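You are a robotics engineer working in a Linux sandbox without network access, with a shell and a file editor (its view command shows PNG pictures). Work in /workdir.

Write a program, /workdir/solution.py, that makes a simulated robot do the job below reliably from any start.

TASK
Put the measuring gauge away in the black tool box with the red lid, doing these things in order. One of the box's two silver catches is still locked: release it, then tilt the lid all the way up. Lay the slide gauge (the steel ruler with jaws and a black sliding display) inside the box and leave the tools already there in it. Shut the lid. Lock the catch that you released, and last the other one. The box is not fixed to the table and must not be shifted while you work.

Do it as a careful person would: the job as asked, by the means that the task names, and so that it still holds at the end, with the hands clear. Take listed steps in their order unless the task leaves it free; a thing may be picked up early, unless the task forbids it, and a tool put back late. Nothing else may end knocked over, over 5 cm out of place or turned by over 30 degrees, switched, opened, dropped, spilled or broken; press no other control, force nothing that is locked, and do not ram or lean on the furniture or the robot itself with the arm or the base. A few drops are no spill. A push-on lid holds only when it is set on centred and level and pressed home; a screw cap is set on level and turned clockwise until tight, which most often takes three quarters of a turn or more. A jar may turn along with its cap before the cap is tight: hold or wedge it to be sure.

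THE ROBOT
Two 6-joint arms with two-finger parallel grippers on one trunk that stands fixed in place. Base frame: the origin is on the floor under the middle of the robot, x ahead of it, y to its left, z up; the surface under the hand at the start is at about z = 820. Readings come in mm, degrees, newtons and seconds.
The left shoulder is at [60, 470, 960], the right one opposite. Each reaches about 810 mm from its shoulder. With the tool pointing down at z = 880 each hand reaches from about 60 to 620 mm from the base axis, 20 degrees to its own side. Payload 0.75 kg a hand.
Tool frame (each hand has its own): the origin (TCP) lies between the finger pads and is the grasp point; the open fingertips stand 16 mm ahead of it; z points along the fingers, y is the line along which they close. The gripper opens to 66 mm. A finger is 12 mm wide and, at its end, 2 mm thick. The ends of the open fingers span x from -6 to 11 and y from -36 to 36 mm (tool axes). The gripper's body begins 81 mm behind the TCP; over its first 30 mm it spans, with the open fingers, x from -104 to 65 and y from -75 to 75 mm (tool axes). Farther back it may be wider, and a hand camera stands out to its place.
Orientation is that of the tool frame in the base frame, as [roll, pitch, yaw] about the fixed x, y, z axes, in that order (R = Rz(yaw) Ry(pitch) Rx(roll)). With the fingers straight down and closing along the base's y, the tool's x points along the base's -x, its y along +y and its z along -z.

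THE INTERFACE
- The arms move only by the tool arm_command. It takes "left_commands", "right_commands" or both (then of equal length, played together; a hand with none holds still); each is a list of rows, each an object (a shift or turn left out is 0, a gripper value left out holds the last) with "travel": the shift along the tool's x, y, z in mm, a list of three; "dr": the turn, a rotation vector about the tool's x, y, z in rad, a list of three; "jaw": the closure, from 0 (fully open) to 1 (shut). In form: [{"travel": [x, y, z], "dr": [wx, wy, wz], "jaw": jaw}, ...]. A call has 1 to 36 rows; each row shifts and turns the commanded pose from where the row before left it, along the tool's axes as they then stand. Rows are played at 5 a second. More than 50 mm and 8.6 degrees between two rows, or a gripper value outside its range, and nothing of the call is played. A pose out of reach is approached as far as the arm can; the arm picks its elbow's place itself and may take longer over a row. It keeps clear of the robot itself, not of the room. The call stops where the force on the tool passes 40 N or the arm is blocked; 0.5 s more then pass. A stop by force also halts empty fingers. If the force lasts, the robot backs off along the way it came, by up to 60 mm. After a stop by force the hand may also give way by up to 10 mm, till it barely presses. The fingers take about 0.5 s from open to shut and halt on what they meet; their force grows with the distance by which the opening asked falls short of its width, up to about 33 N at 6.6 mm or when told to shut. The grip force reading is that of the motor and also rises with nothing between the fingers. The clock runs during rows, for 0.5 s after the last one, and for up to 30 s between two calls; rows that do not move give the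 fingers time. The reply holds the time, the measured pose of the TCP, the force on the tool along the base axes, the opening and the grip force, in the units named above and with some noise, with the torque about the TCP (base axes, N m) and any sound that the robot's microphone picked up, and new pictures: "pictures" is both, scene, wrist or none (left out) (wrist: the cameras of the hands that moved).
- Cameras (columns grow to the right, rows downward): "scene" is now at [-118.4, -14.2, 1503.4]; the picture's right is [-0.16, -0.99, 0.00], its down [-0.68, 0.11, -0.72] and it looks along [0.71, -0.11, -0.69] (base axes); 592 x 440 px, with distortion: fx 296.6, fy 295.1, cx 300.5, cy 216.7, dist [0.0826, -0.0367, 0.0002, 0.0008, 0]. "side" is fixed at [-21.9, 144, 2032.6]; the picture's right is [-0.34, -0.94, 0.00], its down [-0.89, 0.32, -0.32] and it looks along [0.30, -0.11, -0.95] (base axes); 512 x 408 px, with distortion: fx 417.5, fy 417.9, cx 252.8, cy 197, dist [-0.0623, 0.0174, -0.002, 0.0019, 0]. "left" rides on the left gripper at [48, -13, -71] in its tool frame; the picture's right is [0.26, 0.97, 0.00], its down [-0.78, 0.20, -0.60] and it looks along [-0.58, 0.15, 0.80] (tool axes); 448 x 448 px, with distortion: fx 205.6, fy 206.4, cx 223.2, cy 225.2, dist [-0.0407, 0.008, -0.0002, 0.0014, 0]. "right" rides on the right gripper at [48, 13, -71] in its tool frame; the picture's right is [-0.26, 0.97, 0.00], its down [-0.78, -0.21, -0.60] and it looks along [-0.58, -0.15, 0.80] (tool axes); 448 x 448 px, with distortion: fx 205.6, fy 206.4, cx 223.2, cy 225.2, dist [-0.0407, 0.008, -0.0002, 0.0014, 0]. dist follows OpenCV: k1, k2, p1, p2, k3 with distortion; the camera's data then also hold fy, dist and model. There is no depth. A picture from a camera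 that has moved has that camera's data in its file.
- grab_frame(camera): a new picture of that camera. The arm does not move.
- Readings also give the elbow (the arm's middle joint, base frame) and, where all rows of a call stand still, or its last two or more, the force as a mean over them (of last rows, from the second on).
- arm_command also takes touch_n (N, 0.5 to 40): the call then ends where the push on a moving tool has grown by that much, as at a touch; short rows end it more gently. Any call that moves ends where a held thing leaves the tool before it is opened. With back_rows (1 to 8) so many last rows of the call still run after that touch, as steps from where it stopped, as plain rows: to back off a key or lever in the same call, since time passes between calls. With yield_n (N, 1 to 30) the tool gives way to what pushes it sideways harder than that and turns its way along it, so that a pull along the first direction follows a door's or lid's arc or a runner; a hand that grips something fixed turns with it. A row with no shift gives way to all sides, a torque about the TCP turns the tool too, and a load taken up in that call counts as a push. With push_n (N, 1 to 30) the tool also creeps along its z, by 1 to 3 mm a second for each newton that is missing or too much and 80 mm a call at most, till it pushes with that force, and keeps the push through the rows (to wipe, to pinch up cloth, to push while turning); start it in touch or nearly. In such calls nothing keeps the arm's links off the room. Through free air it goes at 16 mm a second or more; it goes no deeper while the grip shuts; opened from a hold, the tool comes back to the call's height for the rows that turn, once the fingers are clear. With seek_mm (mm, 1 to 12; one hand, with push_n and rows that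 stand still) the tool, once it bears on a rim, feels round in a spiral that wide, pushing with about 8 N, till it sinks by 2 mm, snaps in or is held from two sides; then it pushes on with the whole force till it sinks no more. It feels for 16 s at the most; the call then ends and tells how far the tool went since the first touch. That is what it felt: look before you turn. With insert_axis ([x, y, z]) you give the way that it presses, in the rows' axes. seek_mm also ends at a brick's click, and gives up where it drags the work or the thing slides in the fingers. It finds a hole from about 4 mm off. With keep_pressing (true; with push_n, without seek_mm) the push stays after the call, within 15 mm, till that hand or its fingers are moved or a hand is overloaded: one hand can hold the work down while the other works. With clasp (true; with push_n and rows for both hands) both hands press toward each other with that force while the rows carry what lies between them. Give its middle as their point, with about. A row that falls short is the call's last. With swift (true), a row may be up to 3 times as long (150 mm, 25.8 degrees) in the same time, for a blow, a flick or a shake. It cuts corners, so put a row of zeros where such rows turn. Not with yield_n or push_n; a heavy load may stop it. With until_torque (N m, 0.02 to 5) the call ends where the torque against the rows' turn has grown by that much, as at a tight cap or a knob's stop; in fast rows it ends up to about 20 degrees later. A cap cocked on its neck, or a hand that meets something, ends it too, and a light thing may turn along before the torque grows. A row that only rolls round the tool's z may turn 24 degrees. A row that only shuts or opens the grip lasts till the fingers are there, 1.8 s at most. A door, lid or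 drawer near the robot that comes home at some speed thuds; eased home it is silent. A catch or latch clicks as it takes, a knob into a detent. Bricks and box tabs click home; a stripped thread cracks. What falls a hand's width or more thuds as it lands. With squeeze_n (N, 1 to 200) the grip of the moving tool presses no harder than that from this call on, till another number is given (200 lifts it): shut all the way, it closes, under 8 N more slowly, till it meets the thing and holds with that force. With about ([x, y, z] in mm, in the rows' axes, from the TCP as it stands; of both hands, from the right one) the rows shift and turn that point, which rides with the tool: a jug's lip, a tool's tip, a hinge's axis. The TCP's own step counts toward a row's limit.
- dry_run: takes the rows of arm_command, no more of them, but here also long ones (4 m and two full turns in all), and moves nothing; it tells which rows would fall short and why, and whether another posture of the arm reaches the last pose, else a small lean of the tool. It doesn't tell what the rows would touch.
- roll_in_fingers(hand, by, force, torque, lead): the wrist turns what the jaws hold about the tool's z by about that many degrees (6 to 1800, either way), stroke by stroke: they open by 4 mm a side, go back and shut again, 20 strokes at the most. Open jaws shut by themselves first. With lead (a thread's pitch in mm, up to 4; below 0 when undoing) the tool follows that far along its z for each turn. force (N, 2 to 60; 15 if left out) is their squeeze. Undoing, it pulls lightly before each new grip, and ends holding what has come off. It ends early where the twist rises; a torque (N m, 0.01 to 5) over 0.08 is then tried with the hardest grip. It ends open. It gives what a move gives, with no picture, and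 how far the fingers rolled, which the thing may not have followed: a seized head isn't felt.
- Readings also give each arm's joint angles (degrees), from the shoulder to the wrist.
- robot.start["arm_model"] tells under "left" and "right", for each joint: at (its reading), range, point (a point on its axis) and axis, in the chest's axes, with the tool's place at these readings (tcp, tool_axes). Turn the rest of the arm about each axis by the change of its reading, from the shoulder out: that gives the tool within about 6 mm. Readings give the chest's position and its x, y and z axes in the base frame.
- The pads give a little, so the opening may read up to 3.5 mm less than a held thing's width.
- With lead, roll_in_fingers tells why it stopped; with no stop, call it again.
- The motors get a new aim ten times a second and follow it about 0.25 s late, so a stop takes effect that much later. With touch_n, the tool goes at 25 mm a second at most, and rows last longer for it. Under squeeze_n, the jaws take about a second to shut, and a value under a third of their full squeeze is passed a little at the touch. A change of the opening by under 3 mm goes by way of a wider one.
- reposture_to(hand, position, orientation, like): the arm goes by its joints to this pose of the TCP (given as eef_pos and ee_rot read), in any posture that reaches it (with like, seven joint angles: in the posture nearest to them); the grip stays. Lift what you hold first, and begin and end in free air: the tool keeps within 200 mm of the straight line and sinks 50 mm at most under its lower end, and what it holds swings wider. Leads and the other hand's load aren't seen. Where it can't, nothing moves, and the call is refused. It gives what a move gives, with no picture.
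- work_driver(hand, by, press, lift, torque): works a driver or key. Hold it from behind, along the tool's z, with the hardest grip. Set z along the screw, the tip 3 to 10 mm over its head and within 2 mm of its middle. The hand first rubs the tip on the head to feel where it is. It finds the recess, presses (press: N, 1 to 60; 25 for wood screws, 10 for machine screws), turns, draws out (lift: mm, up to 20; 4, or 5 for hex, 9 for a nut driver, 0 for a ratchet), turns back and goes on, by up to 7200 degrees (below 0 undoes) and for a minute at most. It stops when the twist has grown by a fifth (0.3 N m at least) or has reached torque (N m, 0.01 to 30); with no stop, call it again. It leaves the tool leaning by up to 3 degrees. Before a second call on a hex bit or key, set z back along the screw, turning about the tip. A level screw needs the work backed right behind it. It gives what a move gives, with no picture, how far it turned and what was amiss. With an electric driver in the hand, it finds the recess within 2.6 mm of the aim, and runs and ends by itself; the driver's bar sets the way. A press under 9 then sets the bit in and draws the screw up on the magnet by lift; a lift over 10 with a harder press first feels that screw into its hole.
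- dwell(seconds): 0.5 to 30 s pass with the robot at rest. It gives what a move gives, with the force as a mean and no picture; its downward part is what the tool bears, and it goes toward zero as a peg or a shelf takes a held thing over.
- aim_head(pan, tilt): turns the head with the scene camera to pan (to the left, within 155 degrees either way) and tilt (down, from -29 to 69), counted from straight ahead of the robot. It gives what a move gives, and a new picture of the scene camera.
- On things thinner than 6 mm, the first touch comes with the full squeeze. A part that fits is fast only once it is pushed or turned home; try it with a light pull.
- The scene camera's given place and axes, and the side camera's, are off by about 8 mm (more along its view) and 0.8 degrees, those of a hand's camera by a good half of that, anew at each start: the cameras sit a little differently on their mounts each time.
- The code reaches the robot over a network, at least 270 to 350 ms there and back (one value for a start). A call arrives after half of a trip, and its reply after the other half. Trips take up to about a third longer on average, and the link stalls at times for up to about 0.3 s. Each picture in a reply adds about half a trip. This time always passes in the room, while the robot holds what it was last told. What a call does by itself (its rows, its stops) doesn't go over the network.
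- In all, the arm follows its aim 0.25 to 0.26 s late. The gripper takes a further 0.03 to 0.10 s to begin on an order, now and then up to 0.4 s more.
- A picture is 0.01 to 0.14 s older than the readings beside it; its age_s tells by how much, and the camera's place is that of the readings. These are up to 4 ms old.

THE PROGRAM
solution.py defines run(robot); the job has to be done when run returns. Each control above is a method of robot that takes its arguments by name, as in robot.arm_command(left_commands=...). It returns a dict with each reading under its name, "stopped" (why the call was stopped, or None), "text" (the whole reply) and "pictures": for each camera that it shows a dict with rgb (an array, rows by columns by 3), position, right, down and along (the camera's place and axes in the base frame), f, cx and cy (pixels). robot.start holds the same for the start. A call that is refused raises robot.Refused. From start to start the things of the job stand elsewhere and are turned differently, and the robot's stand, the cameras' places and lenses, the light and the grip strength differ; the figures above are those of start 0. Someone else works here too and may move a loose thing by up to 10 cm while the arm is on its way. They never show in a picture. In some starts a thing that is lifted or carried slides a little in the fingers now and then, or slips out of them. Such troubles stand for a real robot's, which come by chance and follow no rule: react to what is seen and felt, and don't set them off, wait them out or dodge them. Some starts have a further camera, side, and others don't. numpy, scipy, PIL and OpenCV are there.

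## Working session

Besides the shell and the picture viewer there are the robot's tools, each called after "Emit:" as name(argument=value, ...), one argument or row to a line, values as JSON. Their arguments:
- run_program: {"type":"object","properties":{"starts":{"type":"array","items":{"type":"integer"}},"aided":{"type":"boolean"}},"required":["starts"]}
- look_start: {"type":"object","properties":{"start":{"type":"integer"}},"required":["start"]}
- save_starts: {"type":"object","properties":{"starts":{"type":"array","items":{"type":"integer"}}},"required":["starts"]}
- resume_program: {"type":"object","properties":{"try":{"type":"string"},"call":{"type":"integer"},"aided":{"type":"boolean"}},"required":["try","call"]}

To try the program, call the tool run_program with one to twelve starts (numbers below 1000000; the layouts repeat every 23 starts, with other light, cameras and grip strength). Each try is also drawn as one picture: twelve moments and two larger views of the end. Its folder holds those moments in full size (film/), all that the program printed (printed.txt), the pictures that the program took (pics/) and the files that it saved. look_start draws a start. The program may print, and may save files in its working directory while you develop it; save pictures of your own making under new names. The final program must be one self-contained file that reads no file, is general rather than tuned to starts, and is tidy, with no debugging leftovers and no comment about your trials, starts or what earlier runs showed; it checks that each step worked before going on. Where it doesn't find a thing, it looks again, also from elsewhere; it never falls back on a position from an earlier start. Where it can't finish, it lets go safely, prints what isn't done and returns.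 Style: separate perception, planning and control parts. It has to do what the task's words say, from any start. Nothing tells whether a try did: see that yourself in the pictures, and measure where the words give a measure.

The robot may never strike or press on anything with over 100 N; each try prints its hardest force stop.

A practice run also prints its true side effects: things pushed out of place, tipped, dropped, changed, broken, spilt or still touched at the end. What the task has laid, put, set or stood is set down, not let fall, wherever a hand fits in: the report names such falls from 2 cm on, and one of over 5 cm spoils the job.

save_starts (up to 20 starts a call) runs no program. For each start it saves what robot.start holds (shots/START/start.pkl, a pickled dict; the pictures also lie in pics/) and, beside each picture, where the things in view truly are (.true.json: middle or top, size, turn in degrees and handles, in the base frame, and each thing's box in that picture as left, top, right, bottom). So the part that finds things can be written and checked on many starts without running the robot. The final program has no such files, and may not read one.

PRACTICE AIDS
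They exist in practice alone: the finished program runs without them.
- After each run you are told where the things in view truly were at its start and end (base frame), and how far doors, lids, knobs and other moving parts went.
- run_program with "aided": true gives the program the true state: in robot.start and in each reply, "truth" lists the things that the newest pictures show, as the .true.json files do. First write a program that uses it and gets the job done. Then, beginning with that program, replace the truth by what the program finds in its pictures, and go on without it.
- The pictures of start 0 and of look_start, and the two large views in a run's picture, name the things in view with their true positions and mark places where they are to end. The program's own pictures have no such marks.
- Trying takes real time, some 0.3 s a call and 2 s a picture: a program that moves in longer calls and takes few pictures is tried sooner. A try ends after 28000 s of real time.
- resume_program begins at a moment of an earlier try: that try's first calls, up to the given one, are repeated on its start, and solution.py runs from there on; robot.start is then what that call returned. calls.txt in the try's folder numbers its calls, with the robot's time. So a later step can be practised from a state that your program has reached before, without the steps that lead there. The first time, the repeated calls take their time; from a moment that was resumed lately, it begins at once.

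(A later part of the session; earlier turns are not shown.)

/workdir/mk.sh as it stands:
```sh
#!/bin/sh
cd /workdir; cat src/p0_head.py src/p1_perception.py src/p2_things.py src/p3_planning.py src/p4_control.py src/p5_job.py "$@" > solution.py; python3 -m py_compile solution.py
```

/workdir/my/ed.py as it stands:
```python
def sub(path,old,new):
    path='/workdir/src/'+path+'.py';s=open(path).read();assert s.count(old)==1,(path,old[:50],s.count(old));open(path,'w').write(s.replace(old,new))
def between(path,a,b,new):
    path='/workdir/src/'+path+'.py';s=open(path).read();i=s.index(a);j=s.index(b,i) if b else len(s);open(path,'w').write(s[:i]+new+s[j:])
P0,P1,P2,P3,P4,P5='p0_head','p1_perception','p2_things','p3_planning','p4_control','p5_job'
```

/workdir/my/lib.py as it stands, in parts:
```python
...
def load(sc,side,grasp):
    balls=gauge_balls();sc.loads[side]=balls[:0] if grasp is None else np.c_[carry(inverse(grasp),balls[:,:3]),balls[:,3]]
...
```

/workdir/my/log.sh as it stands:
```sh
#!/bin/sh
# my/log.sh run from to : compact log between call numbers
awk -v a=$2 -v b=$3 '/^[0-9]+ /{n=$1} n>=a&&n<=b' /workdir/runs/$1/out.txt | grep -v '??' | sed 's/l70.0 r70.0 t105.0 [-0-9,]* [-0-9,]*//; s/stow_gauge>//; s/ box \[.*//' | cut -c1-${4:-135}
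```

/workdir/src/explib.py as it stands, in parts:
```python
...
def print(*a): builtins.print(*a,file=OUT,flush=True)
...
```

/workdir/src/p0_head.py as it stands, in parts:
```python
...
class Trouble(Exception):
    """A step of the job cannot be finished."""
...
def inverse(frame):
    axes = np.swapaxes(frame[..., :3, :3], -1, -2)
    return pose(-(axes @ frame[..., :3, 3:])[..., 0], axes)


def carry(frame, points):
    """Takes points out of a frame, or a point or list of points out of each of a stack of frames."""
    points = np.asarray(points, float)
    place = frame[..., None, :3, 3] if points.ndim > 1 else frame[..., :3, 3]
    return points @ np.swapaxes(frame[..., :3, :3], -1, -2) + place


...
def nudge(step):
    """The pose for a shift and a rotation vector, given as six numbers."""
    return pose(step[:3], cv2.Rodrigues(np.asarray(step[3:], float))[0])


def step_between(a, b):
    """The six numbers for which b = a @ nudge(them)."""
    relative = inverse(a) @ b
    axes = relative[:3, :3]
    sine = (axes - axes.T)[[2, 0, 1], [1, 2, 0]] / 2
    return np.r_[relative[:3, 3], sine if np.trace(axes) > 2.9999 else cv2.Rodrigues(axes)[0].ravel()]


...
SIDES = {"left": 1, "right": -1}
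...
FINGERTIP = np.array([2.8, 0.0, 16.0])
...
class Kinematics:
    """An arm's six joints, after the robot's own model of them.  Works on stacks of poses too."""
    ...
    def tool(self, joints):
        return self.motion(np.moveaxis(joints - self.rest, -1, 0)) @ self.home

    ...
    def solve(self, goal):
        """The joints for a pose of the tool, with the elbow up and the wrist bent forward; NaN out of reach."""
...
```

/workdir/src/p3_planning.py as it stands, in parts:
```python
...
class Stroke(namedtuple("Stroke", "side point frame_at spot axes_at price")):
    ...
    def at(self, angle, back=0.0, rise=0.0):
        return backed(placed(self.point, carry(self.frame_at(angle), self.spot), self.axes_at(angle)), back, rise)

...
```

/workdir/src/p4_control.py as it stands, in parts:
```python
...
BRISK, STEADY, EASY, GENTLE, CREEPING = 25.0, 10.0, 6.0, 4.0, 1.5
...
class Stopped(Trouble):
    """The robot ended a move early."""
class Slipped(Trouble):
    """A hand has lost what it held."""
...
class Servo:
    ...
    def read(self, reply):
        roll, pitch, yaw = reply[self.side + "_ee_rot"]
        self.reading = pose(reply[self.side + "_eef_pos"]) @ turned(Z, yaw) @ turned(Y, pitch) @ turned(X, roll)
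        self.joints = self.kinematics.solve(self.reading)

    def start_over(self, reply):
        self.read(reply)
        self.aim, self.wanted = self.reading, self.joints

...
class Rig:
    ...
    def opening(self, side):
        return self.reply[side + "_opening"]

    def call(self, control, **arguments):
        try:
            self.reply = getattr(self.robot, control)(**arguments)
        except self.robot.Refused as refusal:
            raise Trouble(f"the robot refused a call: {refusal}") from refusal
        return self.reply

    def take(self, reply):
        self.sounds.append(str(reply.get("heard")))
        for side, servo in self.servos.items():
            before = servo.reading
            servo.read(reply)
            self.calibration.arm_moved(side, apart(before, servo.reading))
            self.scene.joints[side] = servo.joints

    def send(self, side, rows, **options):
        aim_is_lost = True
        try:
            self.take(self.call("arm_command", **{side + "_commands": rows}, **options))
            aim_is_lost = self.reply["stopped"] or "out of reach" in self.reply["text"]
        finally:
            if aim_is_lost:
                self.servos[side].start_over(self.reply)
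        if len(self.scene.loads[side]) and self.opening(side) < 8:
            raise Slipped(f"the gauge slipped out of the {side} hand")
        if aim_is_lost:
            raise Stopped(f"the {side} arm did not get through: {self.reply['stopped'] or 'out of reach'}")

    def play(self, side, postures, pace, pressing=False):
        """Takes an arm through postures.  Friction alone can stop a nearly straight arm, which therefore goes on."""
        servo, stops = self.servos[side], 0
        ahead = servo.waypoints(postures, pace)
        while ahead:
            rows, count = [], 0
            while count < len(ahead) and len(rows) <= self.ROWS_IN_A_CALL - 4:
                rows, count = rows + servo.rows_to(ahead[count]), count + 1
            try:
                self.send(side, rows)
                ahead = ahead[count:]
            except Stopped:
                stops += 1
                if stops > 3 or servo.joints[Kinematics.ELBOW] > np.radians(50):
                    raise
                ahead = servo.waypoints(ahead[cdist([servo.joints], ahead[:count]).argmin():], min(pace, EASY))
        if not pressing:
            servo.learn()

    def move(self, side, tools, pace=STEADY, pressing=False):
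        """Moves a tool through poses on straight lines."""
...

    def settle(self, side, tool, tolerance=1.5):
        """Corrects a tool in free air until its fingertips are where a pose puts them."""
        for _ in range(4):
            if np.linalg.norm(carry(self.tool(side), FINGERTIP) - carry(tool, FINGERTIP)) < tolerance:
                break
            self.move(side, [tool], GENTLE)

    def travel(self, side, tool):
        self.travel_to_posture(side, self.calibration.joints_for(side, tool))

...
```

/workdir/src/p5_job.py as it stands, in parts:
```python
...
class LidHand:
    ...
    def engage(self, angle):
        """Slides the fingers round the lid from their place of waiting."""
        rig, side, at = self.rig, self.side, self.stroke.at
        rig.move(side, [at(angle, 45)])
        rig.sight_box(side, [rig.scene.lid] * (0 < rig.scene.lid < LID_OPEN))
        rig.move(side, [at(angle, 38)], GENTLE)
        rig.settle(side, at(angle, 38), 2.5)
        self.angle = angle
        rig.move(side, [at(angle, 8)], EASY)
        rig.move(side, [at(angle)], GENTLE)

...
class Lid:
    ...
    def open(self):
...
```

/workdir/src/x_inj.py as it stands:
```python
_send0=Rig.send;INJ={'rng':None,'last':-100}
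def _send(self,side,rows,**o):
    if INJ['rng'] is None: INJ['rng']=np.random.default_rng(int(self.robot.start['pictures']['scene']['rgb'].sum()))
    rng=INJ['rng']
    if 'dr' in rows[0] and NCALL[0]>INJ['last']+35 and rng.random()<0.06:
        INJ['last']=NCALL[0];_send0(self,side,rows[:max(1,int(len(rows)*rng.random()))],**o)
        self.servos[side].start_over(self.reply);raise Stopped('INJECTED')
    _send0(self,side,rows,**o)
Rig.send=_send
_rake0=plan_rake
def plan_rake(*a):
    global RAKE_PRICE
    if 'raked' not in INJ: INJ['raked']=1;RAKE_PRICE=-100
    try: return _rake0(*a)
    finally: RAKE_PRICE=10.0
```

```bash
cd /workdir && my/log.sh 016_start203 158 182 175 2>/dev/null || cat my/log.sh
```

```text
158 shut>swing>move r [141,-172,275] e [1.7,-1.2,-0.8] F [24,4,-3] el77 l70.0 r70.0 t97.6 358,107 358,-113 G475,32,830 y90.0 t0
159 shut>swing>move r [105,-172,282] e [0.6,-1.3,3.1] F [21,4,-2] el84 l70.0 r70.0 t84.8 358,107 358,-113 G475,32,830 y90.0 t0
160 shut>swing>move r [68,-170,277] e [-2.1,0.5,2.6] F [18,4,-3] el92 l70.0 r70.0 t71.6 358,107 358,-113 G475,32,830 y90.0 t0
161 shut>swing>move r [35,-169,262] e [-1.8,1.6,-0.7] F [17,5,-4] el100 l70.0 r70.0 t50.5 358,107 358,-113 G475,32,830 y90.0 t0
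162 shut>swing>move r [5,-169,245] e [-1.5,0.9,0.2] F [16,4,-5] el106 l70.0 r70.0 t38.6 358,107 358,-113 G475,32,830 y90.0 t0
163 shut>swing>move r [-20,-170,220] e [-1.0,-0.0,-1.5] F [1,2,4] el112 l70.0 r70.0 t26.1 358,107 358,-113 G475,32,830 y90.0 t0
164 shut>swing>move r [-39,-170,193] e [0.3,0.5,-0.6] F [0,2,4] el115 l70.0 r70.0 t14.2 358,107 358,-113 G475,32,830 y90.0 t0
165 shut>measure>look VIEW l fit 0.86 203 lid 14.2 jump [-0.3,0.5,1.3]
166 shut>engage>move l [-149,7,218] e [-7.5,-6.8,14.6] F [-3,14,1] el108 l70.0 r70.0 t13.8 358,107 358,-113 G475,32,830 y90.0 t0
167 engage>sight_box>look VIEW l fit 0.88 180 lid 13.9 jump [0.2,0.3,0.2]
168 shut>engage>move l [-136,10,214] e [-1.4,-1.5,12.1] F [-4,15,0] el107 l70.0 r70.0 t13.6 358,107 358,-113 G475,32,830 y90.0 t0
169 engage>settle>move l [-134,15,214] e [1.0,3.4,11.9] F [1,0,6] el107 l70.0 r70.0 t13.5 358,107 358,-113 G475,32,830 y90.0 t0
170 engage>settle>move l [-134,14,211] e [0.6,2.3,9.1] F [-1,6,2] el107 l70.0 r70.0 t13.4 358,107 358,-113 G475,32,830 y90.0 t0
171 engage>settle>move l [-135,12,210] e [-0.1,0.8,8.0] F [-1,0,4] el107 l70.0 r70.0 t13.3 358,107 358,-113 G475,32,830 y90.0 t0
172 engage>settle>move l [-135,13,210] e [-0.0,1.6,8.4] F [1,-2,4] el107 l70.0 r70.0 t13.3 358,107 358,-113 G475,32,830 y90.0 t0
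173 shut>engage>move l [-109,2,208] e [-1.6,0.7,10.6] F [-6,14,1] el104 l70.0 r70.0 t13.2 358,107 358,-113 G475,32,830 y90.0 t0
174 shut>engage>move l [-106,-5,211] e [-6.6,-3.8,14.4] F [-11,19,3] el102 l70.0 r70.0 t12.9 359,105 360,-115 G476,31,830 y90.0 t0
175 shut>swing>move l [-105,-7,210] e [-8.4,-5.5,0.6] F [-12,6,-3] el102 l70.0 r70.0 t12.7 360,104 362,-116 G477,30,830 y90.0 t0
176 shut>swing>move l [-91,0,221] e [1.8,1.4,-0.2] F [-5,-1,-10] el101 l70.0 r70.0 t15.4 375,110 369,-110 G489,32,830 y88.0 t0
177 shut>leave>move r [-38,-240,199] e [0.7,0.3,5.8] F [14,2,-7] el117 l70.0 r70.0 t15.6 376,111 370,-109 G490,33,830 y88.0 t0
   !! 178 thud None
   TROUBLE 178 swing>move>_send INJECTED
179 finish>swing>move l [-98,3,184] e [1.9,5.0,-12.6] F [2,-3,5] el104 l70.0 r70.0 t-0.0 376,111 370,-109 G490,33,830 y88.0 t0
180 finish>swing>move l [-102,-1,168] e [1.2,0.5,-3.3] F [2,-3,6] el104 l70.0 r70.0 t-0.0 376,111 370,-109 G490,33,830 y88.0 t0
181 finish>swing>move l [-105,-1,143] e [-0.8,0.2,-1.5] F [1,-2,6] el105 l70.0 r70.0 t-0.0 376,111 370,-109 G490,33,830 y88.0 t0
182 finish>leave>move l [-168,22,143] e [1.0,-0.5,-11.6] F [3,-16,-7] el113 l70.0 r70.0 t-0.0 376,111 370,-109 G490,33,830 y88.0 t0
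    plan_route 3 elbows [113.0,106.0,91.0]
```

```bash
cd /workdir && cat > my/j1.py <<'E'
import pickle,sys,numpy as np
np.set_printoptions(precision=1,suppress=True,linewidth=200)
L=pickle.load(open(f'runs/{sys.argv[1]}/log.pkl','rb'))
for e in L:
    if e['kind']=='move' and int(sys.argv[2])<=e['n']<=int(sys.argv[3]) and e['side'][0] in sys.argv[4]:
        print(e['n'],e['where'][-18:],np.degrees(e['q']),'err',np.degrees(e['q']-e['want']),'lead',np.degrees(e['cmd']-e['q']),e['falling']*1)
E
python3 my/j1.py 016_start203 140 184 l; my/log.sh 016_start203 148 153 170
```

```text
148 shut>park [ -3.  -19.1  91.    1.9 109.1  -2.3] err [-3.   0.2  0.1  1.8  0.2 -2. ] lead [ 4.7  1.2 -0.3 -3.4  0.3  3.6] [0 0 1 1 0 0]
152 hut>wait_at>travel [  85.1   13.5  110.7 -101.3   65.1 -145.5] err [ 1.3 -1.4 -0.5 -1.9 -0.3  1.6] lead [ 0.3  2.6  1.1  0.3 -0.9 -0.2] [0 0 0 1 1 1]
166 shut>engage>move [  81.4   16.4  108.3 -102.6   62.5 -146.4] err [ 0.8 -1.2 -0.3 -1.2 -0.4  0.1] lead [ 0.2  2.7  0.2  0.4 -0.6  0.1] [1 0 1 0 1 1]
168 shut>engage>move [  79.8   17.1  107.6 -102.1   61.8 -146.7] err [ 0.  -1.3 -0.2 -0.3 -0.6 -0.1] lead [ 0.3  2.8  0.3  0.5 -0.1  0.2] [1 0 1 0 1 1]
169 engage>settle>move [  79.8   17.1  107.7 -101.7   63.  -145.8] err [-0.  -1.2 -0.   0.1  0.6  0.7] lead [0.3 2.7 1.1 0.3 0.1 0.4] [1 0 0 0 0 0]
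170 engage>settle>move [  79.8   17.3  107.7 -101.5   62.6 -147.2] err [-0.  -1.  -0.1  0.2  0.3 -0.6] lead [ 0.4  2.5  1.2  0.2 -0.6  0.6] [1 0 0 1 1 1]
171 engage>settle>move [  79.7   17.4  107.7 -101.7   62.1 -146.4] err [-0.1 -1.  -0.   0.1 -0.2  0.2] lead [ 0.4  2.5  1.2  0.1 -0.4  0.6] [1 0 0 1 1 0]
172 engage>settle>move [  79.8   17.4  107.9 -102.    62.5 -146.4] err [-0.  -1.   0.1 -0.2  0.1  0.1] lead [0.4 2.5 1.1 0.3 0.1 0.3] [1 0 0 1 0 1]
173 shut>engage>move [  76.3   19.9  104.2 -103.8   59.1 -146.4] err [ 0.1 -1.3  0.2 -0.1 -0.3  0.3] lead [ 0.2  2.8  0.1  0.4 -0.2 -0. ] [1 0 1 1 1 1]
174 shut>engage>move [  76.2   20.7  102.2 -103.3   58.6 -147.8] err [ 0.9 -1.2 -0.8  1.   0.1 -0.9] lead [-0.7  2.8  0.9 -0.6 -0.4  0.9] [1 0 1 1 1 1]
175 shut>swing>move [  75.8   20.7  102.1 -103.5   57.6 -148.3] err [ 1.  -0.   0.1 -0.3 -0.1  0.9] lead [-1.5  1.6  0.7  0.3 -0.3 -0.1] [1 0 1 0 1 1]
176 shut>swing>move [  74.    19.5  101.1 -101.9   56.2 -151.4] err [-0.3 -0.3  0.1  0.3 -0.5  0.2] lead [-0.9  0.4  0.5 -0.   0.3 -0.1] [1 1 1 0 1 1]
179 finish>swing>move [  75.    22.8  104.1 -104.6   58.9 -146.7] err [-0.3  0.8  1.1 -0.3  0.4  0.1] lead [ 0.1  0.7  0.1 -0.1 -0.1  0.3] [0 0 0 1 0 0]
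180 finish>swing>move [  75.6   25.   104.4 -106.4   59.9 -142.5] err [-0.2  0.3  0.   0.  -0.1 -0.3] lead [ 0.2  0.6  0.3 -0.2  0.1  0.6] [0 0 0 1 0 0]
181 finish>swing>move [  76.    28.1  105.2 -108.5   61.6 -137.7] err [ 0.2  0.3 -0.   0.1  0.4  0.1] lead [ 0.   0.4  0.4 -0.3 -0.3  0.4] [0 0 0 1 0 0]
182 finish>leave>move [  84.5   23.6  113.4 -103.    68.2 -136.8] err [-0.1  1.7 -0.1 -0.3  0.3  0.4] lead [ 0.2 -2.   0.5  0.4 -0.5  0.1] [0 1 0 0 0 0]
184 go>stand_back>park [ -1.7 -20.6  92.2   0.9 108.1  -1.1] err [-1.7 -1.3  1.4  0.8 -0.8 -0.8] lead [ 0.8 -0.3 -1.1 -0.5  0.4  1. ] [1 1 1 0 0 0]
148 shut>park l [-164,478,321] e [-0.5,6.3,-1.2] F [-10,0,-13] el90  G475,32,830 y90.0 t0
    plan_route 3 elbows [48.0,52.0,78.0]
149 shut>wait_at>travel r [156,-239,267] e [1.7,-2.0,2.8] F [3,0,5] el77  G475,32,830 y90.0 t0
150 shut>sight_box>look VIEW r fit 0.71 123 lid 105.0 jump [0.0,0.5,-1.3]
    plan_route 2 elbows [91.0,111.0]
152 shut>wait_at>travel l [-176,12,229] e [-11.8,-9.8,19.8] F [0,-3,5] el110  G475,32,830 y90.0 t0
153 shut>engage>move r [162,-216,265] e [0.8,-1.0,-0.4] F [-18,-2,0] el75  G475,32,830 y90.0 t0
```

```bash
cd /workdir && cat > my/j2.py <<'E'
import pickle,sys,glob,re,numpy as np
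np.set_printoptions(precision=1,suppress=True,linewidth=200)
for d in sorted(glob.glob('runs/01[345]_*')):
    try:L=pickle.load(open(d+'/log.pkl','rb'))
    except Exception: continue
    stops=[(int(m[1]),m[2][0]) for m in re.finditer(r'!! (\d+) \S+ stopped in row \d+ \((\w+)',open(d+'/out.txt').read())]
    M=[e for e in L if e['kind']=='move'];o=[]
    cut=stops[0][0] if stops else 70
    for side in('left','right'):
        r=[]
        for part in ([e for e in M if e['n']<cut and e['side']==side],[e for e in M if e['n']>cut+25 and e['side']==side]):
            ld=np.degrees([e['cmd']-e['q'] for e in part]);f=np.array([e['falling'] for e in part])
            r.append(np.array([(np.median(ld[f[:,j],j])+np.median(ld[~f[:,j],j]))/2 for j in range(3)]))
        o+=[side[0],r[0],r[1]]
    print(d[5:],*o,stops)
E
python3 my/j2.py 2>/dev/null
```

```text
013_start10 l [-0.1 -0.8 -0.2] [ 0.2 -0.9 -0.3] r [ 0.  -0.7  0. ] [ 0.1 -1.  -0.4] []
013_start15 l [-0.1 -0.4 -0.1] [-0.  -0.3 -0.3] r [ 0.  -0.9  0.1] [ 0.1 -1.4  0.2] []
013_start17 l [-0.1 -0.8  0. ] [ 0.3 -1.7  0.8] r [ 0. -1.  0.] [-0.2 -0.8 -0.6] [(90, 'r')]
013_start19 l [ 0.  -1.2 -0.3] [ 0.2 -0.8 -0.4] r [-0.1 -0.3 -0. ] [-0.2 -0.7 -0.1] []
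013_start22 l [-0.  -1.  -0.1] [-0.  -0.9 -0.3] r [ 0.1 -1.1 -0.3] [ 0.3 -1.1 -0.1] []
013_start24 l [-0.2 -0.6 -0.2] [ 0.1 -1.  -0.3] r [-0.1 -0.8 -0. ] [-0.1 -1.  -0.1] []
013_start8 l [-0.1 -0.7 -0.2] [-0.1 -0.8 -0.2] r [-0.1 -1.  -0.3] [-0.1 -1.3 -0.3] []
013_start9 l [-0.1 -0.5 -0.1] [ 0.2 -0.5 -0. ] r [ 0.  -1.2 -0.2] [ 0.1 -1.2 -0.1] []
014_start115 l [-0.2 -0.9  0.1] [-0.  -1.  -0.1] r [-0.  -1.1 -0.4] [-0.  -1.1 -0.4] []
014_start116 l [-0.1 -0.7 -0. ] [ 0.  -0.6 -0.4] r [-0.1 -1.4 -0.1] [ 0.2 -1.3 -0.2] []
014_start118 l [-0.1 -0.9 -0.1] [ 0.  -1.1  0.1] r [ 0.  -1.  -0.4] [-0.  -1.1 -0.4] []
014_start119 l [-0.2 -0.7 -0.2] [-0.1 -1.1 -0.1] r [ 0.  -0.9 -0.2] [ 0.  -1.1  0. ] []
014_start120 l [-0.1 -0.8 -0.2] [-0.1 -0.9 -0.2] r [ 0.  -0.8 -0.1] [-0.1 -0.6 -0.3] []
014_start126 l [-0.1 -0.9 -0.2] [ 0.1 -1.  -0.2] r [ 0.  -0.3 -0.2] [-0.  -0.6 -0.3] []
014_start129 l [-0.1 -0.7 -0.1] [ 0.  -0.7 -0.1] r [-0.  -0.9 -0. ] [-0.1 -1.  -0.1] []
014_start131 l [-0.1 -1.   0.1] [ 0.2 -1.1 -0.3] r [ 0.  -1.  -0.1] [ 0.1 -0.6 -0.3] []
014_start133 l [-0.  -1.  -0.1] [ 0.  -0.8 -0.2] r [ 0.1 -0.8 -0.1] [ 0.  -1.1 -0.1] []
014_start135 l [-0.1 -0.7  0. ] [ 0.1 -1.2 -0.1] r [ 0.  -1.3 -0.1] [-0.1 -1.  -0.4] []
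014_start136 l [-0.  -1.1  0.1] [ 0.3 -0.9 -0.2] r [-0.  -0.9 -0.1] [ 0.3 -1.1 -0.1] []
015_start132 l [ 0.  -0.6 -0.1] [ 0.5 -1.   0.2] r [ 0.1 -1.1 -0.1] [-0.  -1.  -0.1] [(89, 'r')]
015_start139 l [-0.1 -0.7 -0.3] [ 0.1 -0.8 -0.3] r [-0.1 -0.8  0.1] [ 0.2 -1.1  0.1] []
015_start140 l [-0.1 -1.  -0.2] [ 0.3 -1.  -0.3] r [-0.1 -0.9  0.2] [-0.  -1.   0.1] []
015_start145 l [-0.1 -0.9  0.1] [ 0.  -0.7 -0.2] r [ 0.  -0.7 -0.2] [-0.1 -0.7 -0.4] []
015_start148 l [-0.1 -0.7 -0.1] [ 0.1 -0.9 -0.2] r [-0.  -0.8  0.1] [ 0.3 -1.3 -0.1] []
015_start153 l [-0.1 -0.3 -0.1] [ 0.1 -0.3 -0.3] r [-0.  -1.  -0.1] [-0.1 -1.2  0.1] []
015_start155 l [-0.  -0.7 -0.2] [ 0.1 -1.1 -0. ] r [ 0.  -1.2 -0.3] [-0.  -1.1 -0.5] []
015_start160 l [-0.  -0.9 -0. ] [ 0.3 -0.8 -0.2] r [ 0.  -1.1 -0.1] [ 0.2 -1.3 -0.2] []
```

```bash
cd /workdir && cat > my/j3.py <<'E'
import pickle,sys,glob,re
exec(open('src/p0_head.py').read())
np.set_printoptions(precision=2,suppress=True,linewidth=200)
for d in sorted(glob.glob('runs/01[0-5]_*')):
    try:L=pickle.load(open(d+'/log.pkl','rb'))
    except Exception: continue
    stops=[(int(m[1]),m[2]) for m in re.finditer(r'!! (\d+) \S+ stopped in row \d+ \((\w+)',open(d+'/out.txt').read())]
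    if len(stops)!=1 or L[0]['kind']!='start': continue
    cut,who=stops[0];side='left' if who=='right' else 'right';K=Kinematics(L[0]['start'],side)
    M=[e for e in L if e['kind']=='move' and e['side']==side]
    a=[e for e in M if e['n']<cut];b=[e for e in M if e['n']>cut]
    if not b: continue
    T=K.tool(a[-1]['q'])@inverse(K.tool(a[-1]['cmd']))
    print(d,stops,'lead at stop',np.degrees(a[-1]['cmd']-a[-1]['q']))
    for name,part,t in(('before',a,np.eye(4)),('after',b,np.eye(4)),('after,reset',b,T)):
        ld=np.degrees([K.solve(t@K.tool(e['cmd']))-e['q'] for e in part]);f=np.array([e['falling'] for e in part])
        print('  ',name,np.array([(np.median(ld[f[:,j],j])+np.median(ld[~f[:,j],j]))/2 for j in range(6)]),np.array([(np.std(ld[f[:,j],j])+np.std(ld[~f[:,j],j]))/2 for j in range(6)]))
    V=[e for e in L if e['kind']=='view']
    print('  joints',[np.degrees(e['joints'][side]) for e in ([e for e in V if e['n']<cut][-1],[e for e in V if e['n']>cut][0])])
E
python3 my/j3.py 2>&1 | cut -c1-200
```

```text
runs/012_start6 [(66, 'right')] lead at stop [-0.01 -0.89 -0.7   0.22  0.47  0.6 ]
   before [-0.1  -0.88 -0.25  0.35 -0.14 -0.16] [0.18 0.36 0.2  0.3  0.22 0.27]
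   after [ 0.04 -0.81 -0.41  0.61 -0.04 -0.3 ] [0.15 0.46 0.51 0.24 0.2  0.27]
   after,reset [ 0.21 -0.21  0.21  0.54 -0.19 -0.54] [0.37 0.35 0.39 0.37 0.51 0.8 ]
  joints [array([ -0.25, -20.84,  90.1 ,   0.32, 108.48,  -0.19]), array([ -0.12, -20.88,  90.06,   0.11, 108.57,  -0.14])]
runs/013_start17 [(90, 'right')] lead at stop [-0.82 -1.02  0.55 -0.1   0.47 -1.15]
   before [-0.06 -0.75  0.04  0.49  0.14 -0.26] [0.19 0.31 0.32 0.24 0.22 0.23]
   after [ 0.29 -1.64  0.75  0.34  0.18 -0.17] [0.58 0.34 0.35 0.29 0.4  0.49]
   after,reset [-0.26 -0.25 -0.94  0.01 -0.39  0.26] [0.42 0.36 0.72 0.57 0.38 0.41]
  joints [array([  0.21, -20.2 ,  91.27,  -0.32, 109.18,   0.46]), array([  0.21, -20.24,  91.32,  -0.32, 109.17,   0.46])]
runs/015_start132 [(89, 'right')] lead at stop [ 0.06 -0.84  0.42 -0.23  0.36 -0.24]
   before [ 0.01 -0.65 -0.14  0.47  0.1  -0.2 ] [0.2  0.3  0.35 0.23 0.22 0.26]
   after [ 0.5  -0.95  0.15  0.29  0.06 -0.28] [0.3  0.28 0.41 0.36 0.22 0.25]
   after,reset [-0.1  -0.23 -0.78  0.07 -0.24  0.02] [0.37 0.54 0.67 0.4  0.37 0.43]
  joints [array([ -0.41, -20.11,  91.19,   0.1 , 108.96,  -0.03]), array([ -0.41, -20.13,  91.23,   0.1 , 108.95,  -0.03])]
```

```bash
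cd /workdir && cat > solution.py <<'E'
def run(robot):
    r=robot.arm_command(left_commands=[{"travel":[-20,0,-5]}]*10)
    print(r["left_eef_pos"],r["right_eef_pos"])
    for i in range(5):
        r=robot.arm_command(right_commands=[{"travel":[0,20*(-1)**i,0]}]*3,touch_n=0.5)
        print(r["left_eef_pos"],r["left_contact_force"],r["right_eef_pos"],r["stopped"])
        r=robot.arm_command(left_commands=[{"travel":[0,0,10]}]*3+[{"travel":[0,0,-10]}]*3)
        print('   ',r["left_eef_pos"])
E
```

```text
(no output)
```

Emit:
run_program(
  starts=[0],
  aided=true,
)

```text
start 0: the program ran to its end; ended at 20 s after 11 calls; force stops 0; side effects: none; picture: runs/017_start0/film.png
truly, at the start (base frame, mm): left catch middle [276.0, 130.0, 938.0], turned to 0.1 degrees (shut 0.0, open 70.0); tool box lid middle [388.0, 20.0, 978.0], turned to -0.0 degrees (shut 0.0, open 105.0); slide gauge middle [306.0, -325.0, 826.0], turned -143.0 degrees; right catch middle [262.0, -90.0, 912.0], turned to 70.0 degrees (shut 0.0, open 70.0); spray bottle trigger middle [630.0, -519.0, 1000.0], turned to -0.0 degrees (shut 0.0, open 20.0); sliding jaw middle [366.0, -302.0, 828.0], slid to 0.0 (shut 0.0, open 125.0); spray bottle middle [620.0, -490.0, 932.0], turned 110.0 degrees; folded tyre middle [598.0, 598.0, 857.0], turned -91.0 degrees
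truly, at the end (base frame, mm): left catch middle [276.0, 130.0, 938.0], turned to 0.1 degrees (shut 0.0, open 70.0); tool box lid middle [388.0, 20.0, 978.0], turned to -0.0 degrees (shut 0.0, open 105.0); slide gauge middle [306.0, -325.0, 826.0], turned -143.0 degrees; right catch middle [262.0, -90.0, 912.0], turned to 70.0 degrees (shut 0.0, open 70.0); spray bottle trigger middle [630.0, -519.0, 1000.0], turned to -0.0 degrees (shut 0.0, open 20.0); sliding jaw middle [366.0, -302.0, 828.0], slid to 0.0 (shut 0.0, open 125.0); folded tyre middle [598.0, 598.0, 857.0], turned -91.0 degrees; spray bottle middle [620.0, -490.0, 932.0], turned 110.0 degrees; red rebound knob middle [637.0, 411.0, 839.0], turned to 0.0 degrees (shut 0.0, open 180.0); thru axle middle [660.0, 333.0, 864.0], turned -41.0 degrees
truly, parts that move: left catch turns from 0 (shut) to 70 (open) degrees: 0.1 at the start, 0.1 to 0.1 on the way, 0.1 at the end; tool box lid turns from 0 (shut) to 105 (open) degrees: -0 at the start, -0 to -0 on the way, -0 at the end; right catch turns from 0 (shut) to 70 (open) degrees: 70 at the start, 70 to 70 on the way, 70 at the end; spray bottle trigger turns from 0 (shut) to 20 (open) degrees: -0 at the start, -0 to -0 on the way, -0 at the end; sliding jaw slides from 0 (shut) to 125 (open) mm: 0 at the start, 0 to 0 on the way, 0 at the end; red rebound knob turns from 0 (shut) to 180 (open) degrees: 0 at the start, 0 to 0 on the way, 0 at the end
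[461.6, 471.5, 1195.8] [300.5, -469.9, 1158.5]
[461.7, 471.3, 1195.9] [-9.6, 0.0, -9.4] [300.7, -468.8, 1158.5] stopped in row 1 (right hand): the force on the tool changed by as much as was asked; the commanded pose now lies on the row's line, as far along as the tool got
    [460.1, 471.2, 1197.9]
[460.3, 471.2, 1198.7] [-11.5, -0.6, -10.4] [300.5, -470.5, 1158.6] stopped in row 1 (right hand): the force on the tool changed by as much as was asked; the commanded pose now lies on the row's line, as far along as the tool got
    [457.1, 470.9, 1200.7]
[456.9, 470.8, 1201.0] [-11.1, -0.2, -11.9] [300.6, -469.3, 1158.6] stopped in row 1 (right hand): the force on the tool changed by as much as was asked; the commanded pose now lies on the row's line, as far along as the tool got
    [454.8, 471.1, 1204.2]
[454.6, 471.1, 1204.4] [-12.6, -0.5, -13.9] [300.6, -473.2, 1158.9] stopped in row 1 (right hand): the force on the tool changed by as much as was asked; the commanded pose now lies on the row's line, as far along as the tool got
    [451.6, 471.3, 1206.7]
[451.1, 471.2, 1207.2] [-14.1, 0.0, -16.0] [300.7, -471.0, 1159.0] stopped in row 1 (right hand): the force on the tool changed by as much as was asked; the commanded pose now lies on the row's line, as far along as the tool got
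    [448.4, 471.4, 1211.2]
```

```bash
cd /workdir && cat > solution.py <<'E'
def run(robot):
    down=[{"travel":[0,0,15]}]*10
    r=robot.arm_command(left_commands=down,right_commands=down)
    def bob(tag):
        r=robot.arm_command(left_commands=[{"travel":[0,8,10]}]*3+[{"travel":[0,-8,-10]}]*3)
        print(tag,r["left_eef_pos"])
    for i in range(3): bob('control')
    for i in range(3):
        r=robot.arm_command(right_commands=[{"travel":[0,20*(-1)**i,0]}]*3,touch_n=0.5)
        bob('touch '+str(r["stopped"])[-30:])
    robot.arm_command(right_commands=[{"travel":[-10,0,14],"jaw":1}]*10)
    for i in range(3):
        r=robot.arm_command(right_commands=[{"travel":[0,0,5]}]*36)
        s=r["stopped"]
        robot.arm_command(right_commands=[{"travel":[0,0,-10]}]*(3 if s else 18))
        bob('force '+str(s)[-110:])
E
```

```text
(no output)
```

Emit:
run_program(
  starts=[0],
  aided=true,
)

```text
start 0: the program ran to its end; ended at 43 s after 20 calls; force stops 3, the hardest at 56 N; side effects: none; picture: runs/018_start0/film.png
truly, at the start (base frame, mm): left catch middle [276.0, 130.0, 938.0], turned to 0.1 degrees (shut 0.0, open 70.0); tool box lid middle [388.0, 20.0, 978.0], turned to -0.0 degrees (shut 0.0, open 105.0); slide gauge middle [306.0, -325.0, 826.0], turned -143.0 degrees; right catch middle [262.0, -90.0, 912.0], turned to 70.0 degrees (shut 0.0, open 70.0); spray bottle trigger middle [630.0, -519.0, 1000.0], turned to -0.0 degrees (shut 0.0, open 20.0); sliding jaw middle [366.0, -302.0, 828.0], slid to 0.0 (shut 0.0, open 125.0); spray bottle middle [620.0, -490.0, 932.0], turned 110.0 degrees; folded tyre middle [598.0, 598.0, 857.0], turned -91.0 degrees
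truly, at the end (base frame, mm): left catch middle [276.0, 130.0, 938.0], turned to 0.1 degrees (shut 0.0, open 70.0); tool box lid middle [388.0, 20.0, 978.0], turned to -0.0 degrees (shut 0.0, open 105.0); slide gauge middle [306.0, -325.0, 826.0], turned -143.0 degrees; right catch middle [262.0, -90.0, 912.0], turned to 70.0 degrees (shut 0.0, open 70.0); sliding jaw middle [366.0, -302.0, 828.0], slid to 0.0 (shut 0.0, open 125.0); spray bottle middle [620.0, -490.0, 932.0], turned 110.0 degrees; spray bottle trigger middle [630.0, -519.0, 1000.0], turned to -0.0 degrees (shut 0.0, open 20.0); folded tyre middle [598.0, 598.0, 857.0], turned -91.0 degrees; parts brush middle [760.0, -440.0, 837.0], turned -80.0 degrees; red rebound knob middle [637.0, 411.0, 839.0], turned to 0.0 degrees (shut 0.0, open 180.0); thru axle middle [660.0, 333.0, 864.0], turned -41.0 degrees
truly, parts that move: left catch turns from 0 (shut) to 70 (open) degrees: 0.1 at the start, 0.1 to 0.1 on the way, 0.1 at the end; tool box lid turns from 0 (shut) to 105 (open) degrees: -0 at the start, -0 to -0 on the way, -0 at the end; right catch turns from 0 (shut) to 70 (open) degrees: 70 at the start, 70 to 70 on the way, 70 at the end; spray bottle trigger turns from 0 (shut) to 20 (open) degrees: -0 at the start, -0 to -0 on the way, -0 at the end; sliding jaw slides from 0 (shut) to 125 (open) mm: 0 at the start, 0 to 0 on the way, 0 at the end; red rebound knob turns from 0 (shut) to 180 (open) degrees: 0 at the start, 0 to 0 on the way, 0 at the end
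control [299.8, 472.7, 1002.3]
control [298.4, 473.3, 1000.8]
control [298.6, 471.4, 1001.0]
touch , as far along as the tool got [298.3, 473.2, 996.1]
touch , as far along as the tool got [296.7, 473.9, 991.1]
touch , as far along as the tool got [295.1, 476.4, 987.2]
force ol passed its limit at 55 N (the readings are from after the stop); the commanded pose is now the measured one [292.7, 478.4, 983.4]
force ol passed its limit at 56 N (the readings are from after the stop); the commanded pose is now the measured one [292.5, 480.3, 981.1]
force ol passed its limit at 56 N (the readings are from after the stop); the commanded pose is now the measured one [292.6, 482.1, 975.6]
```

```bash
cd /workdir && cat > my/j4.py <<'E'
import glob,re,numpy as np,collections
S=collections.defaultdict(list)
for d in sorted(glob.glob('runs/01[345]_*')):
    rows=[(m[1],np.array(eval(m[2]))) for m in re.finditer(r'^\d+ (\S+) [lr] \S+ e (\S+)',open(d+'/out.txt').read(),re.M)]
    for (a,e),(b,_) in zip(rows,rows[1:]):
        if 'settle' in a and 'settle' not in b: S[a].append(np.linalg.norm(e))
        if 'engage>move' in a and 'swing' in b: S['engaged z'].append(abs(e[2]))
for k,v in S.items(): print(k,len(v),np.round(np.percentile(v,[50,90]),1),np.round(sorted(v)[-5:],1))
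E
python3 my/j4.py
```

```text
engaged z 110 [0.5 1.3] [2.  2.1 2.3 2.4 3.9]
engage>settle>move 11 [1.3 2. ] [1.4 1.5 1.9 2.  2.1]
swing>settle>move 33 [1.6 3.9] [3.8 3.9 4.1 4.3 4.4]
lock>settle>move 46 [1.1 1.5] [1.5 1.7 1.8 1.9 3.6]
set_down>settle>move 22 [2.2 3.7] [3.5 3.5 3.7 4.6 4.8]
```

```bash
cd /workdir && grep -rh "out of reach" runs/*/printed.txt runs/*/out.txt | cut -c1-400 | sort | uniq | head -5; cat > solution.py <<'E'
def run(robot):
    down=[{"travel":[0,0,15]}]*10
    r=robot.arm_command(left_commands=down,right_commands=down)
    def bob(tag):
        r=robot.arm_command(left_commands=[{"travel":[0,8,10]}]*3+[{"travel":[0,-8,-10]}]*3)
        print(tag,r["left_eef_pos"],r["right_eef_pos"])
    for i in range(2): bob('control')
    for i in range(2):
        r=robot.arm_command(right_commands=[{"travel":[0,0,-20]}]*16)
        if not i: print(r["stopped"],[l for l in r["text"].split("\n") if "reach" in l])
        print(r["right_eef_pos"])
        r=robot.arm_command(right_commands=[{"travel":[0,0,20]}]*10)
        bob('reach')
    for i in range(3):
        robot.aim_head(pan=10*i,tilt=40);bob('head')
E
```

```text
20 box r t49.6 pos [316.5, -63.4, 1126.8] err [26.5, -96.4, 46.8] [-0.6, -0.2, 26.9] F [-6.3, -11.0, -5.7] op 65.9 q [58, 39, 0, 16, -1, 125, 31]  ['right hand out of reach, approached as far as the arm can: row 2 (row 2: joint 5 at its end (1 is at the shoulder); short by 14.0 mm and 3.0 degrees)'] left ca=0.1 tool bo=-0.0 right c=70.0 piv[562.0, 93.0, 940.0]
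25 box r t61.6 pos [515.6, -195.7, 1086.0] err [55.6, -18.7, 26.0] [5.7, -0.6, 12.3] F [-18.3, -7.9, -9.6] op 65.9 q [26, 42, 0, 20, 16, 112, -70]  ['right hand out of reach, approached as far as the arm can: row 5 (row 5: the arm is stretched; short by 3.0 mm and 1.0 degrees)'] left ca=0.1 tool bo=-0.0 right c=70.0 piv[562.0, 93.0, 940.0]
```

Emit:
run_program(
  starts=[10],
  aided=true,
)

```text
start 10: the program ran to its end; ended at 34 s after 15 calls; force stops 0; side effects: none; picture: runs/019_start10/film.png
truly, at the start (base frame, mm): left catch middle [321.0, 180.0, 938.0], turned to 0.1 degrees (shut 0.0, open 70.0); tool box lid middle [433.0, 70.0, 978.0], turned to -0.0 degrees (shut 0.0, open 105.0); slide gauge middle [469.0, -415.0, 826.0], turned -4.0 degrees; right catch middle [307.0, -40.0, 912.0], turned to 70.0 degrees (shut 0.0, open 70.0); sliding jaw middle [409.0, -394.0, 828.0], slid to 0.0 (shut 0.0, open 125.0)
truly, at the end (base frame, mm): left catch middle [321.0, 180.0, 938.0], turned to 0.1 degrees (shut 0.0, open 70.0); tool box lid middle [433.0, 70.0, 978.0], turned to -0.0 degrees (shut 0.0, open 105.0); slide gauge middle [469.0, -415.0, 826.0], turned -4.0 degrees; right catch middle [307.0, -40.0, 912.0], turned to 70.0 degrees (shut 0.0, open 70.0); sliding jaw middle [409.0, -394.0, 828.0], slid to 0.0 (shut 0.0, open 125.0); tool box middle [434.0, 70.0, 882.0], turned -90.0 degrees
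truly, parts that move: left catch turns from 0 (shut) to 70 (open) degrees: 0.1 at the start, 0.1 to 0.1 on the way, 0.1 at the end; tool box lid turns from 0 (shut) to 105 (open) degrees: -0 at the start, -0 to -0 on the way, -0 at the end; right catch turns from 0 (shut) to 70 (open) degrees: 70 at the start, 70 to 70 on the way, 70 at the end; sliding jaw slides from 0 (shut) to 125 (open) mm: 0 at the start, 0 to 0 on the way, 0 at the end
control [298.3, 471.5, 1001.5] [299.9, -470.9, 1010.1]
control [298.8, 471.7, 1002.5] [299.7, -470.9, 1009.7]
None ['right hand out of reach, approached as far as the arm can: row 12 (row 12: joint 5 at its end (1 is at the shoulder); short by 8.0 mm and 0.0 degrees)']
[299.5, -470.2, 1239.6]
reach [299.2, 471.8, 1001.9] [301.9, -471.1, 1038.0]
[300.0, -471.0, 1241.0]
reach [299.3, 472.2, 1001.9] [302.8, -470.7, 1040.4]
head [299.0, 471.2, 1001.7] [302.4, -470.6, 1040.0]
head [299.5, 470.4, 1001.7] [302.0, -470.6, 1039.6]
head [300.0, 471.2, 1002.3] [301.9, -470.6, 1039.5]
```

```bash
cd /workdir/my && python3 - <<'E'
from ed import *
between(P4,"    def send(self","    def play(self",'''    def send(self, side, rows, **options):
        """An arm that does not get through its rows loses its aim; at a stop, the other arm does too."""
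        aimless = [side]
        try:
            self.take(self.call("arm_command", **{side + "_commands": rows}, **options))
            aimless = list(SIDES) if self.reply["stopped"] else [side] * ("out of reach" in self.reply["text"])
        finally:
            for arm in aimless:
                self.servos[arm].start_over(self.reply)
        if len(self.scene.loads[side]) and self.opening(side) < 8:
            raise Slipped(f"the gauge slipped out of the {side} hand")
        if aimless:
            raise Stopped(f"the {side} arm did not get through: {self.reply['stopped'] or 'out of reach'}")

''')
between(P4,"    def settle(self","    def travel(self",'''    def miss(self, side, tool):
        """How far a hand's fingertips are from where a pose puts them."""
        return np.linalg.norm(carry(self.tool(side), FINGERTIP) - carry(tool, FINGERTIP))

    def settle(self, side, tool, tolerance=1.5):
        """Corrects a tool's place in free air."""
        for _ in range(4):
            if self.miss(side, tool) > tolerance:
                self.move(side, [tool], GENTLE)

''')
sub(P5,"""        rig.settle(side, at(angle, 38), 2.5)
""","""        rig.settle(side, at(angle, 38), 2.5)
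        if rig.miss(side, at(angle, 38)) > 6:
            raise Trouble(f"the {side} hand does not come into line with the lid")
""")
E
cd .. && python3 - <<'E'
s=open('src/x_inj.py').read()
s=s.replace("""INJ['last']=NCALL[0];_send0(self,side,rows[:max(1,int(len(rows)*rng.random()))],**o)
""","""INJ['last']=NCALL[0];k=max(1,int(len(rows)*rng.random()));sv=self.servos[side];aim=sv.aim
        for r in rows[k:][::-1]: aim=aim@inverse(nudge(np.r_[r['travel'],r['dr']]))
        _send0(self,side,rows[:k],**o);st=step_between(aim,sv.reading);_send0(self,side,[{'travel':st[:3].tolist(),'dr':st[3:].tolist()}])
""").replace("+35 and","+28 and")
s=s.replace("if 'raked' not in INJ: INJ","if 'raked' not in INJ and INJ['rng'].random()<0: INJ")
open('src/x_inj.py','w').write(s)
E
cat src/x_log.py src/x_inj.py > /tmp/x.py && ./mk.sh /tmp/x.py; grep -h -A14 "plan_rake (" runs/016_start20[124]/out.txt | grep -E "rake>move|find_gauge" | cut -c1-160
```

```text
    find_gauge [-26.8,-268.9,15.1] -38.37 tilt [0.0,-1.9]
    find_gauge [-27.5,-269.6,16.5] -38.81 tilt [0.5,-1.7]
    find_gauge [-28.0,-269.4,16.6] -39.02 tilt [0.5,-1.4]
71 stow>rake>move r [-31,-312,8] e [0.6,-0.2,0.3] F [11,7,-5] el122 l70.0 r70.0 t105.0 358,167 358,-53 G448,-308,826 y-27.0 t0
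    find_gauge [-122.4,-332.4,13.6] -13.41 tilt [-0.2,-1.1]
    find_gauge [-122.6,-333.5,15.6] -13.49 tilt [-0.2,-1.1]
    find_gauge [-122.5,-333.4,15.9] -13.54 tilt [-0.1,-1.1]
87 stow>rake>move r [-110,-372,6] e [-1.2,0.9,-0.3] F [14,4,-6] el131 l70.0 r70.0 t105.0 358,112 358,-108 G390,-410,826 y-4.0 t0
    find_gauge [37.0,-396.4,13.9] -117.02 tilt [-0.3,-1.7]
    find_gauge [37.3,-396.2,14.8] -117.22 tilt [-0.1,-1.5]
    find_gauge [37.3,-396.4,15.7] -117.2 tilt [-0.3,-1.4]
114 stow>rake>move r [-4,-402,4] e [0.4,-1.8,-2.1] F [14,3,-4] el123 l70.0 r70.0 t105.0 313,130 313,-90 G361,-407,826 y-108.0 t0
```

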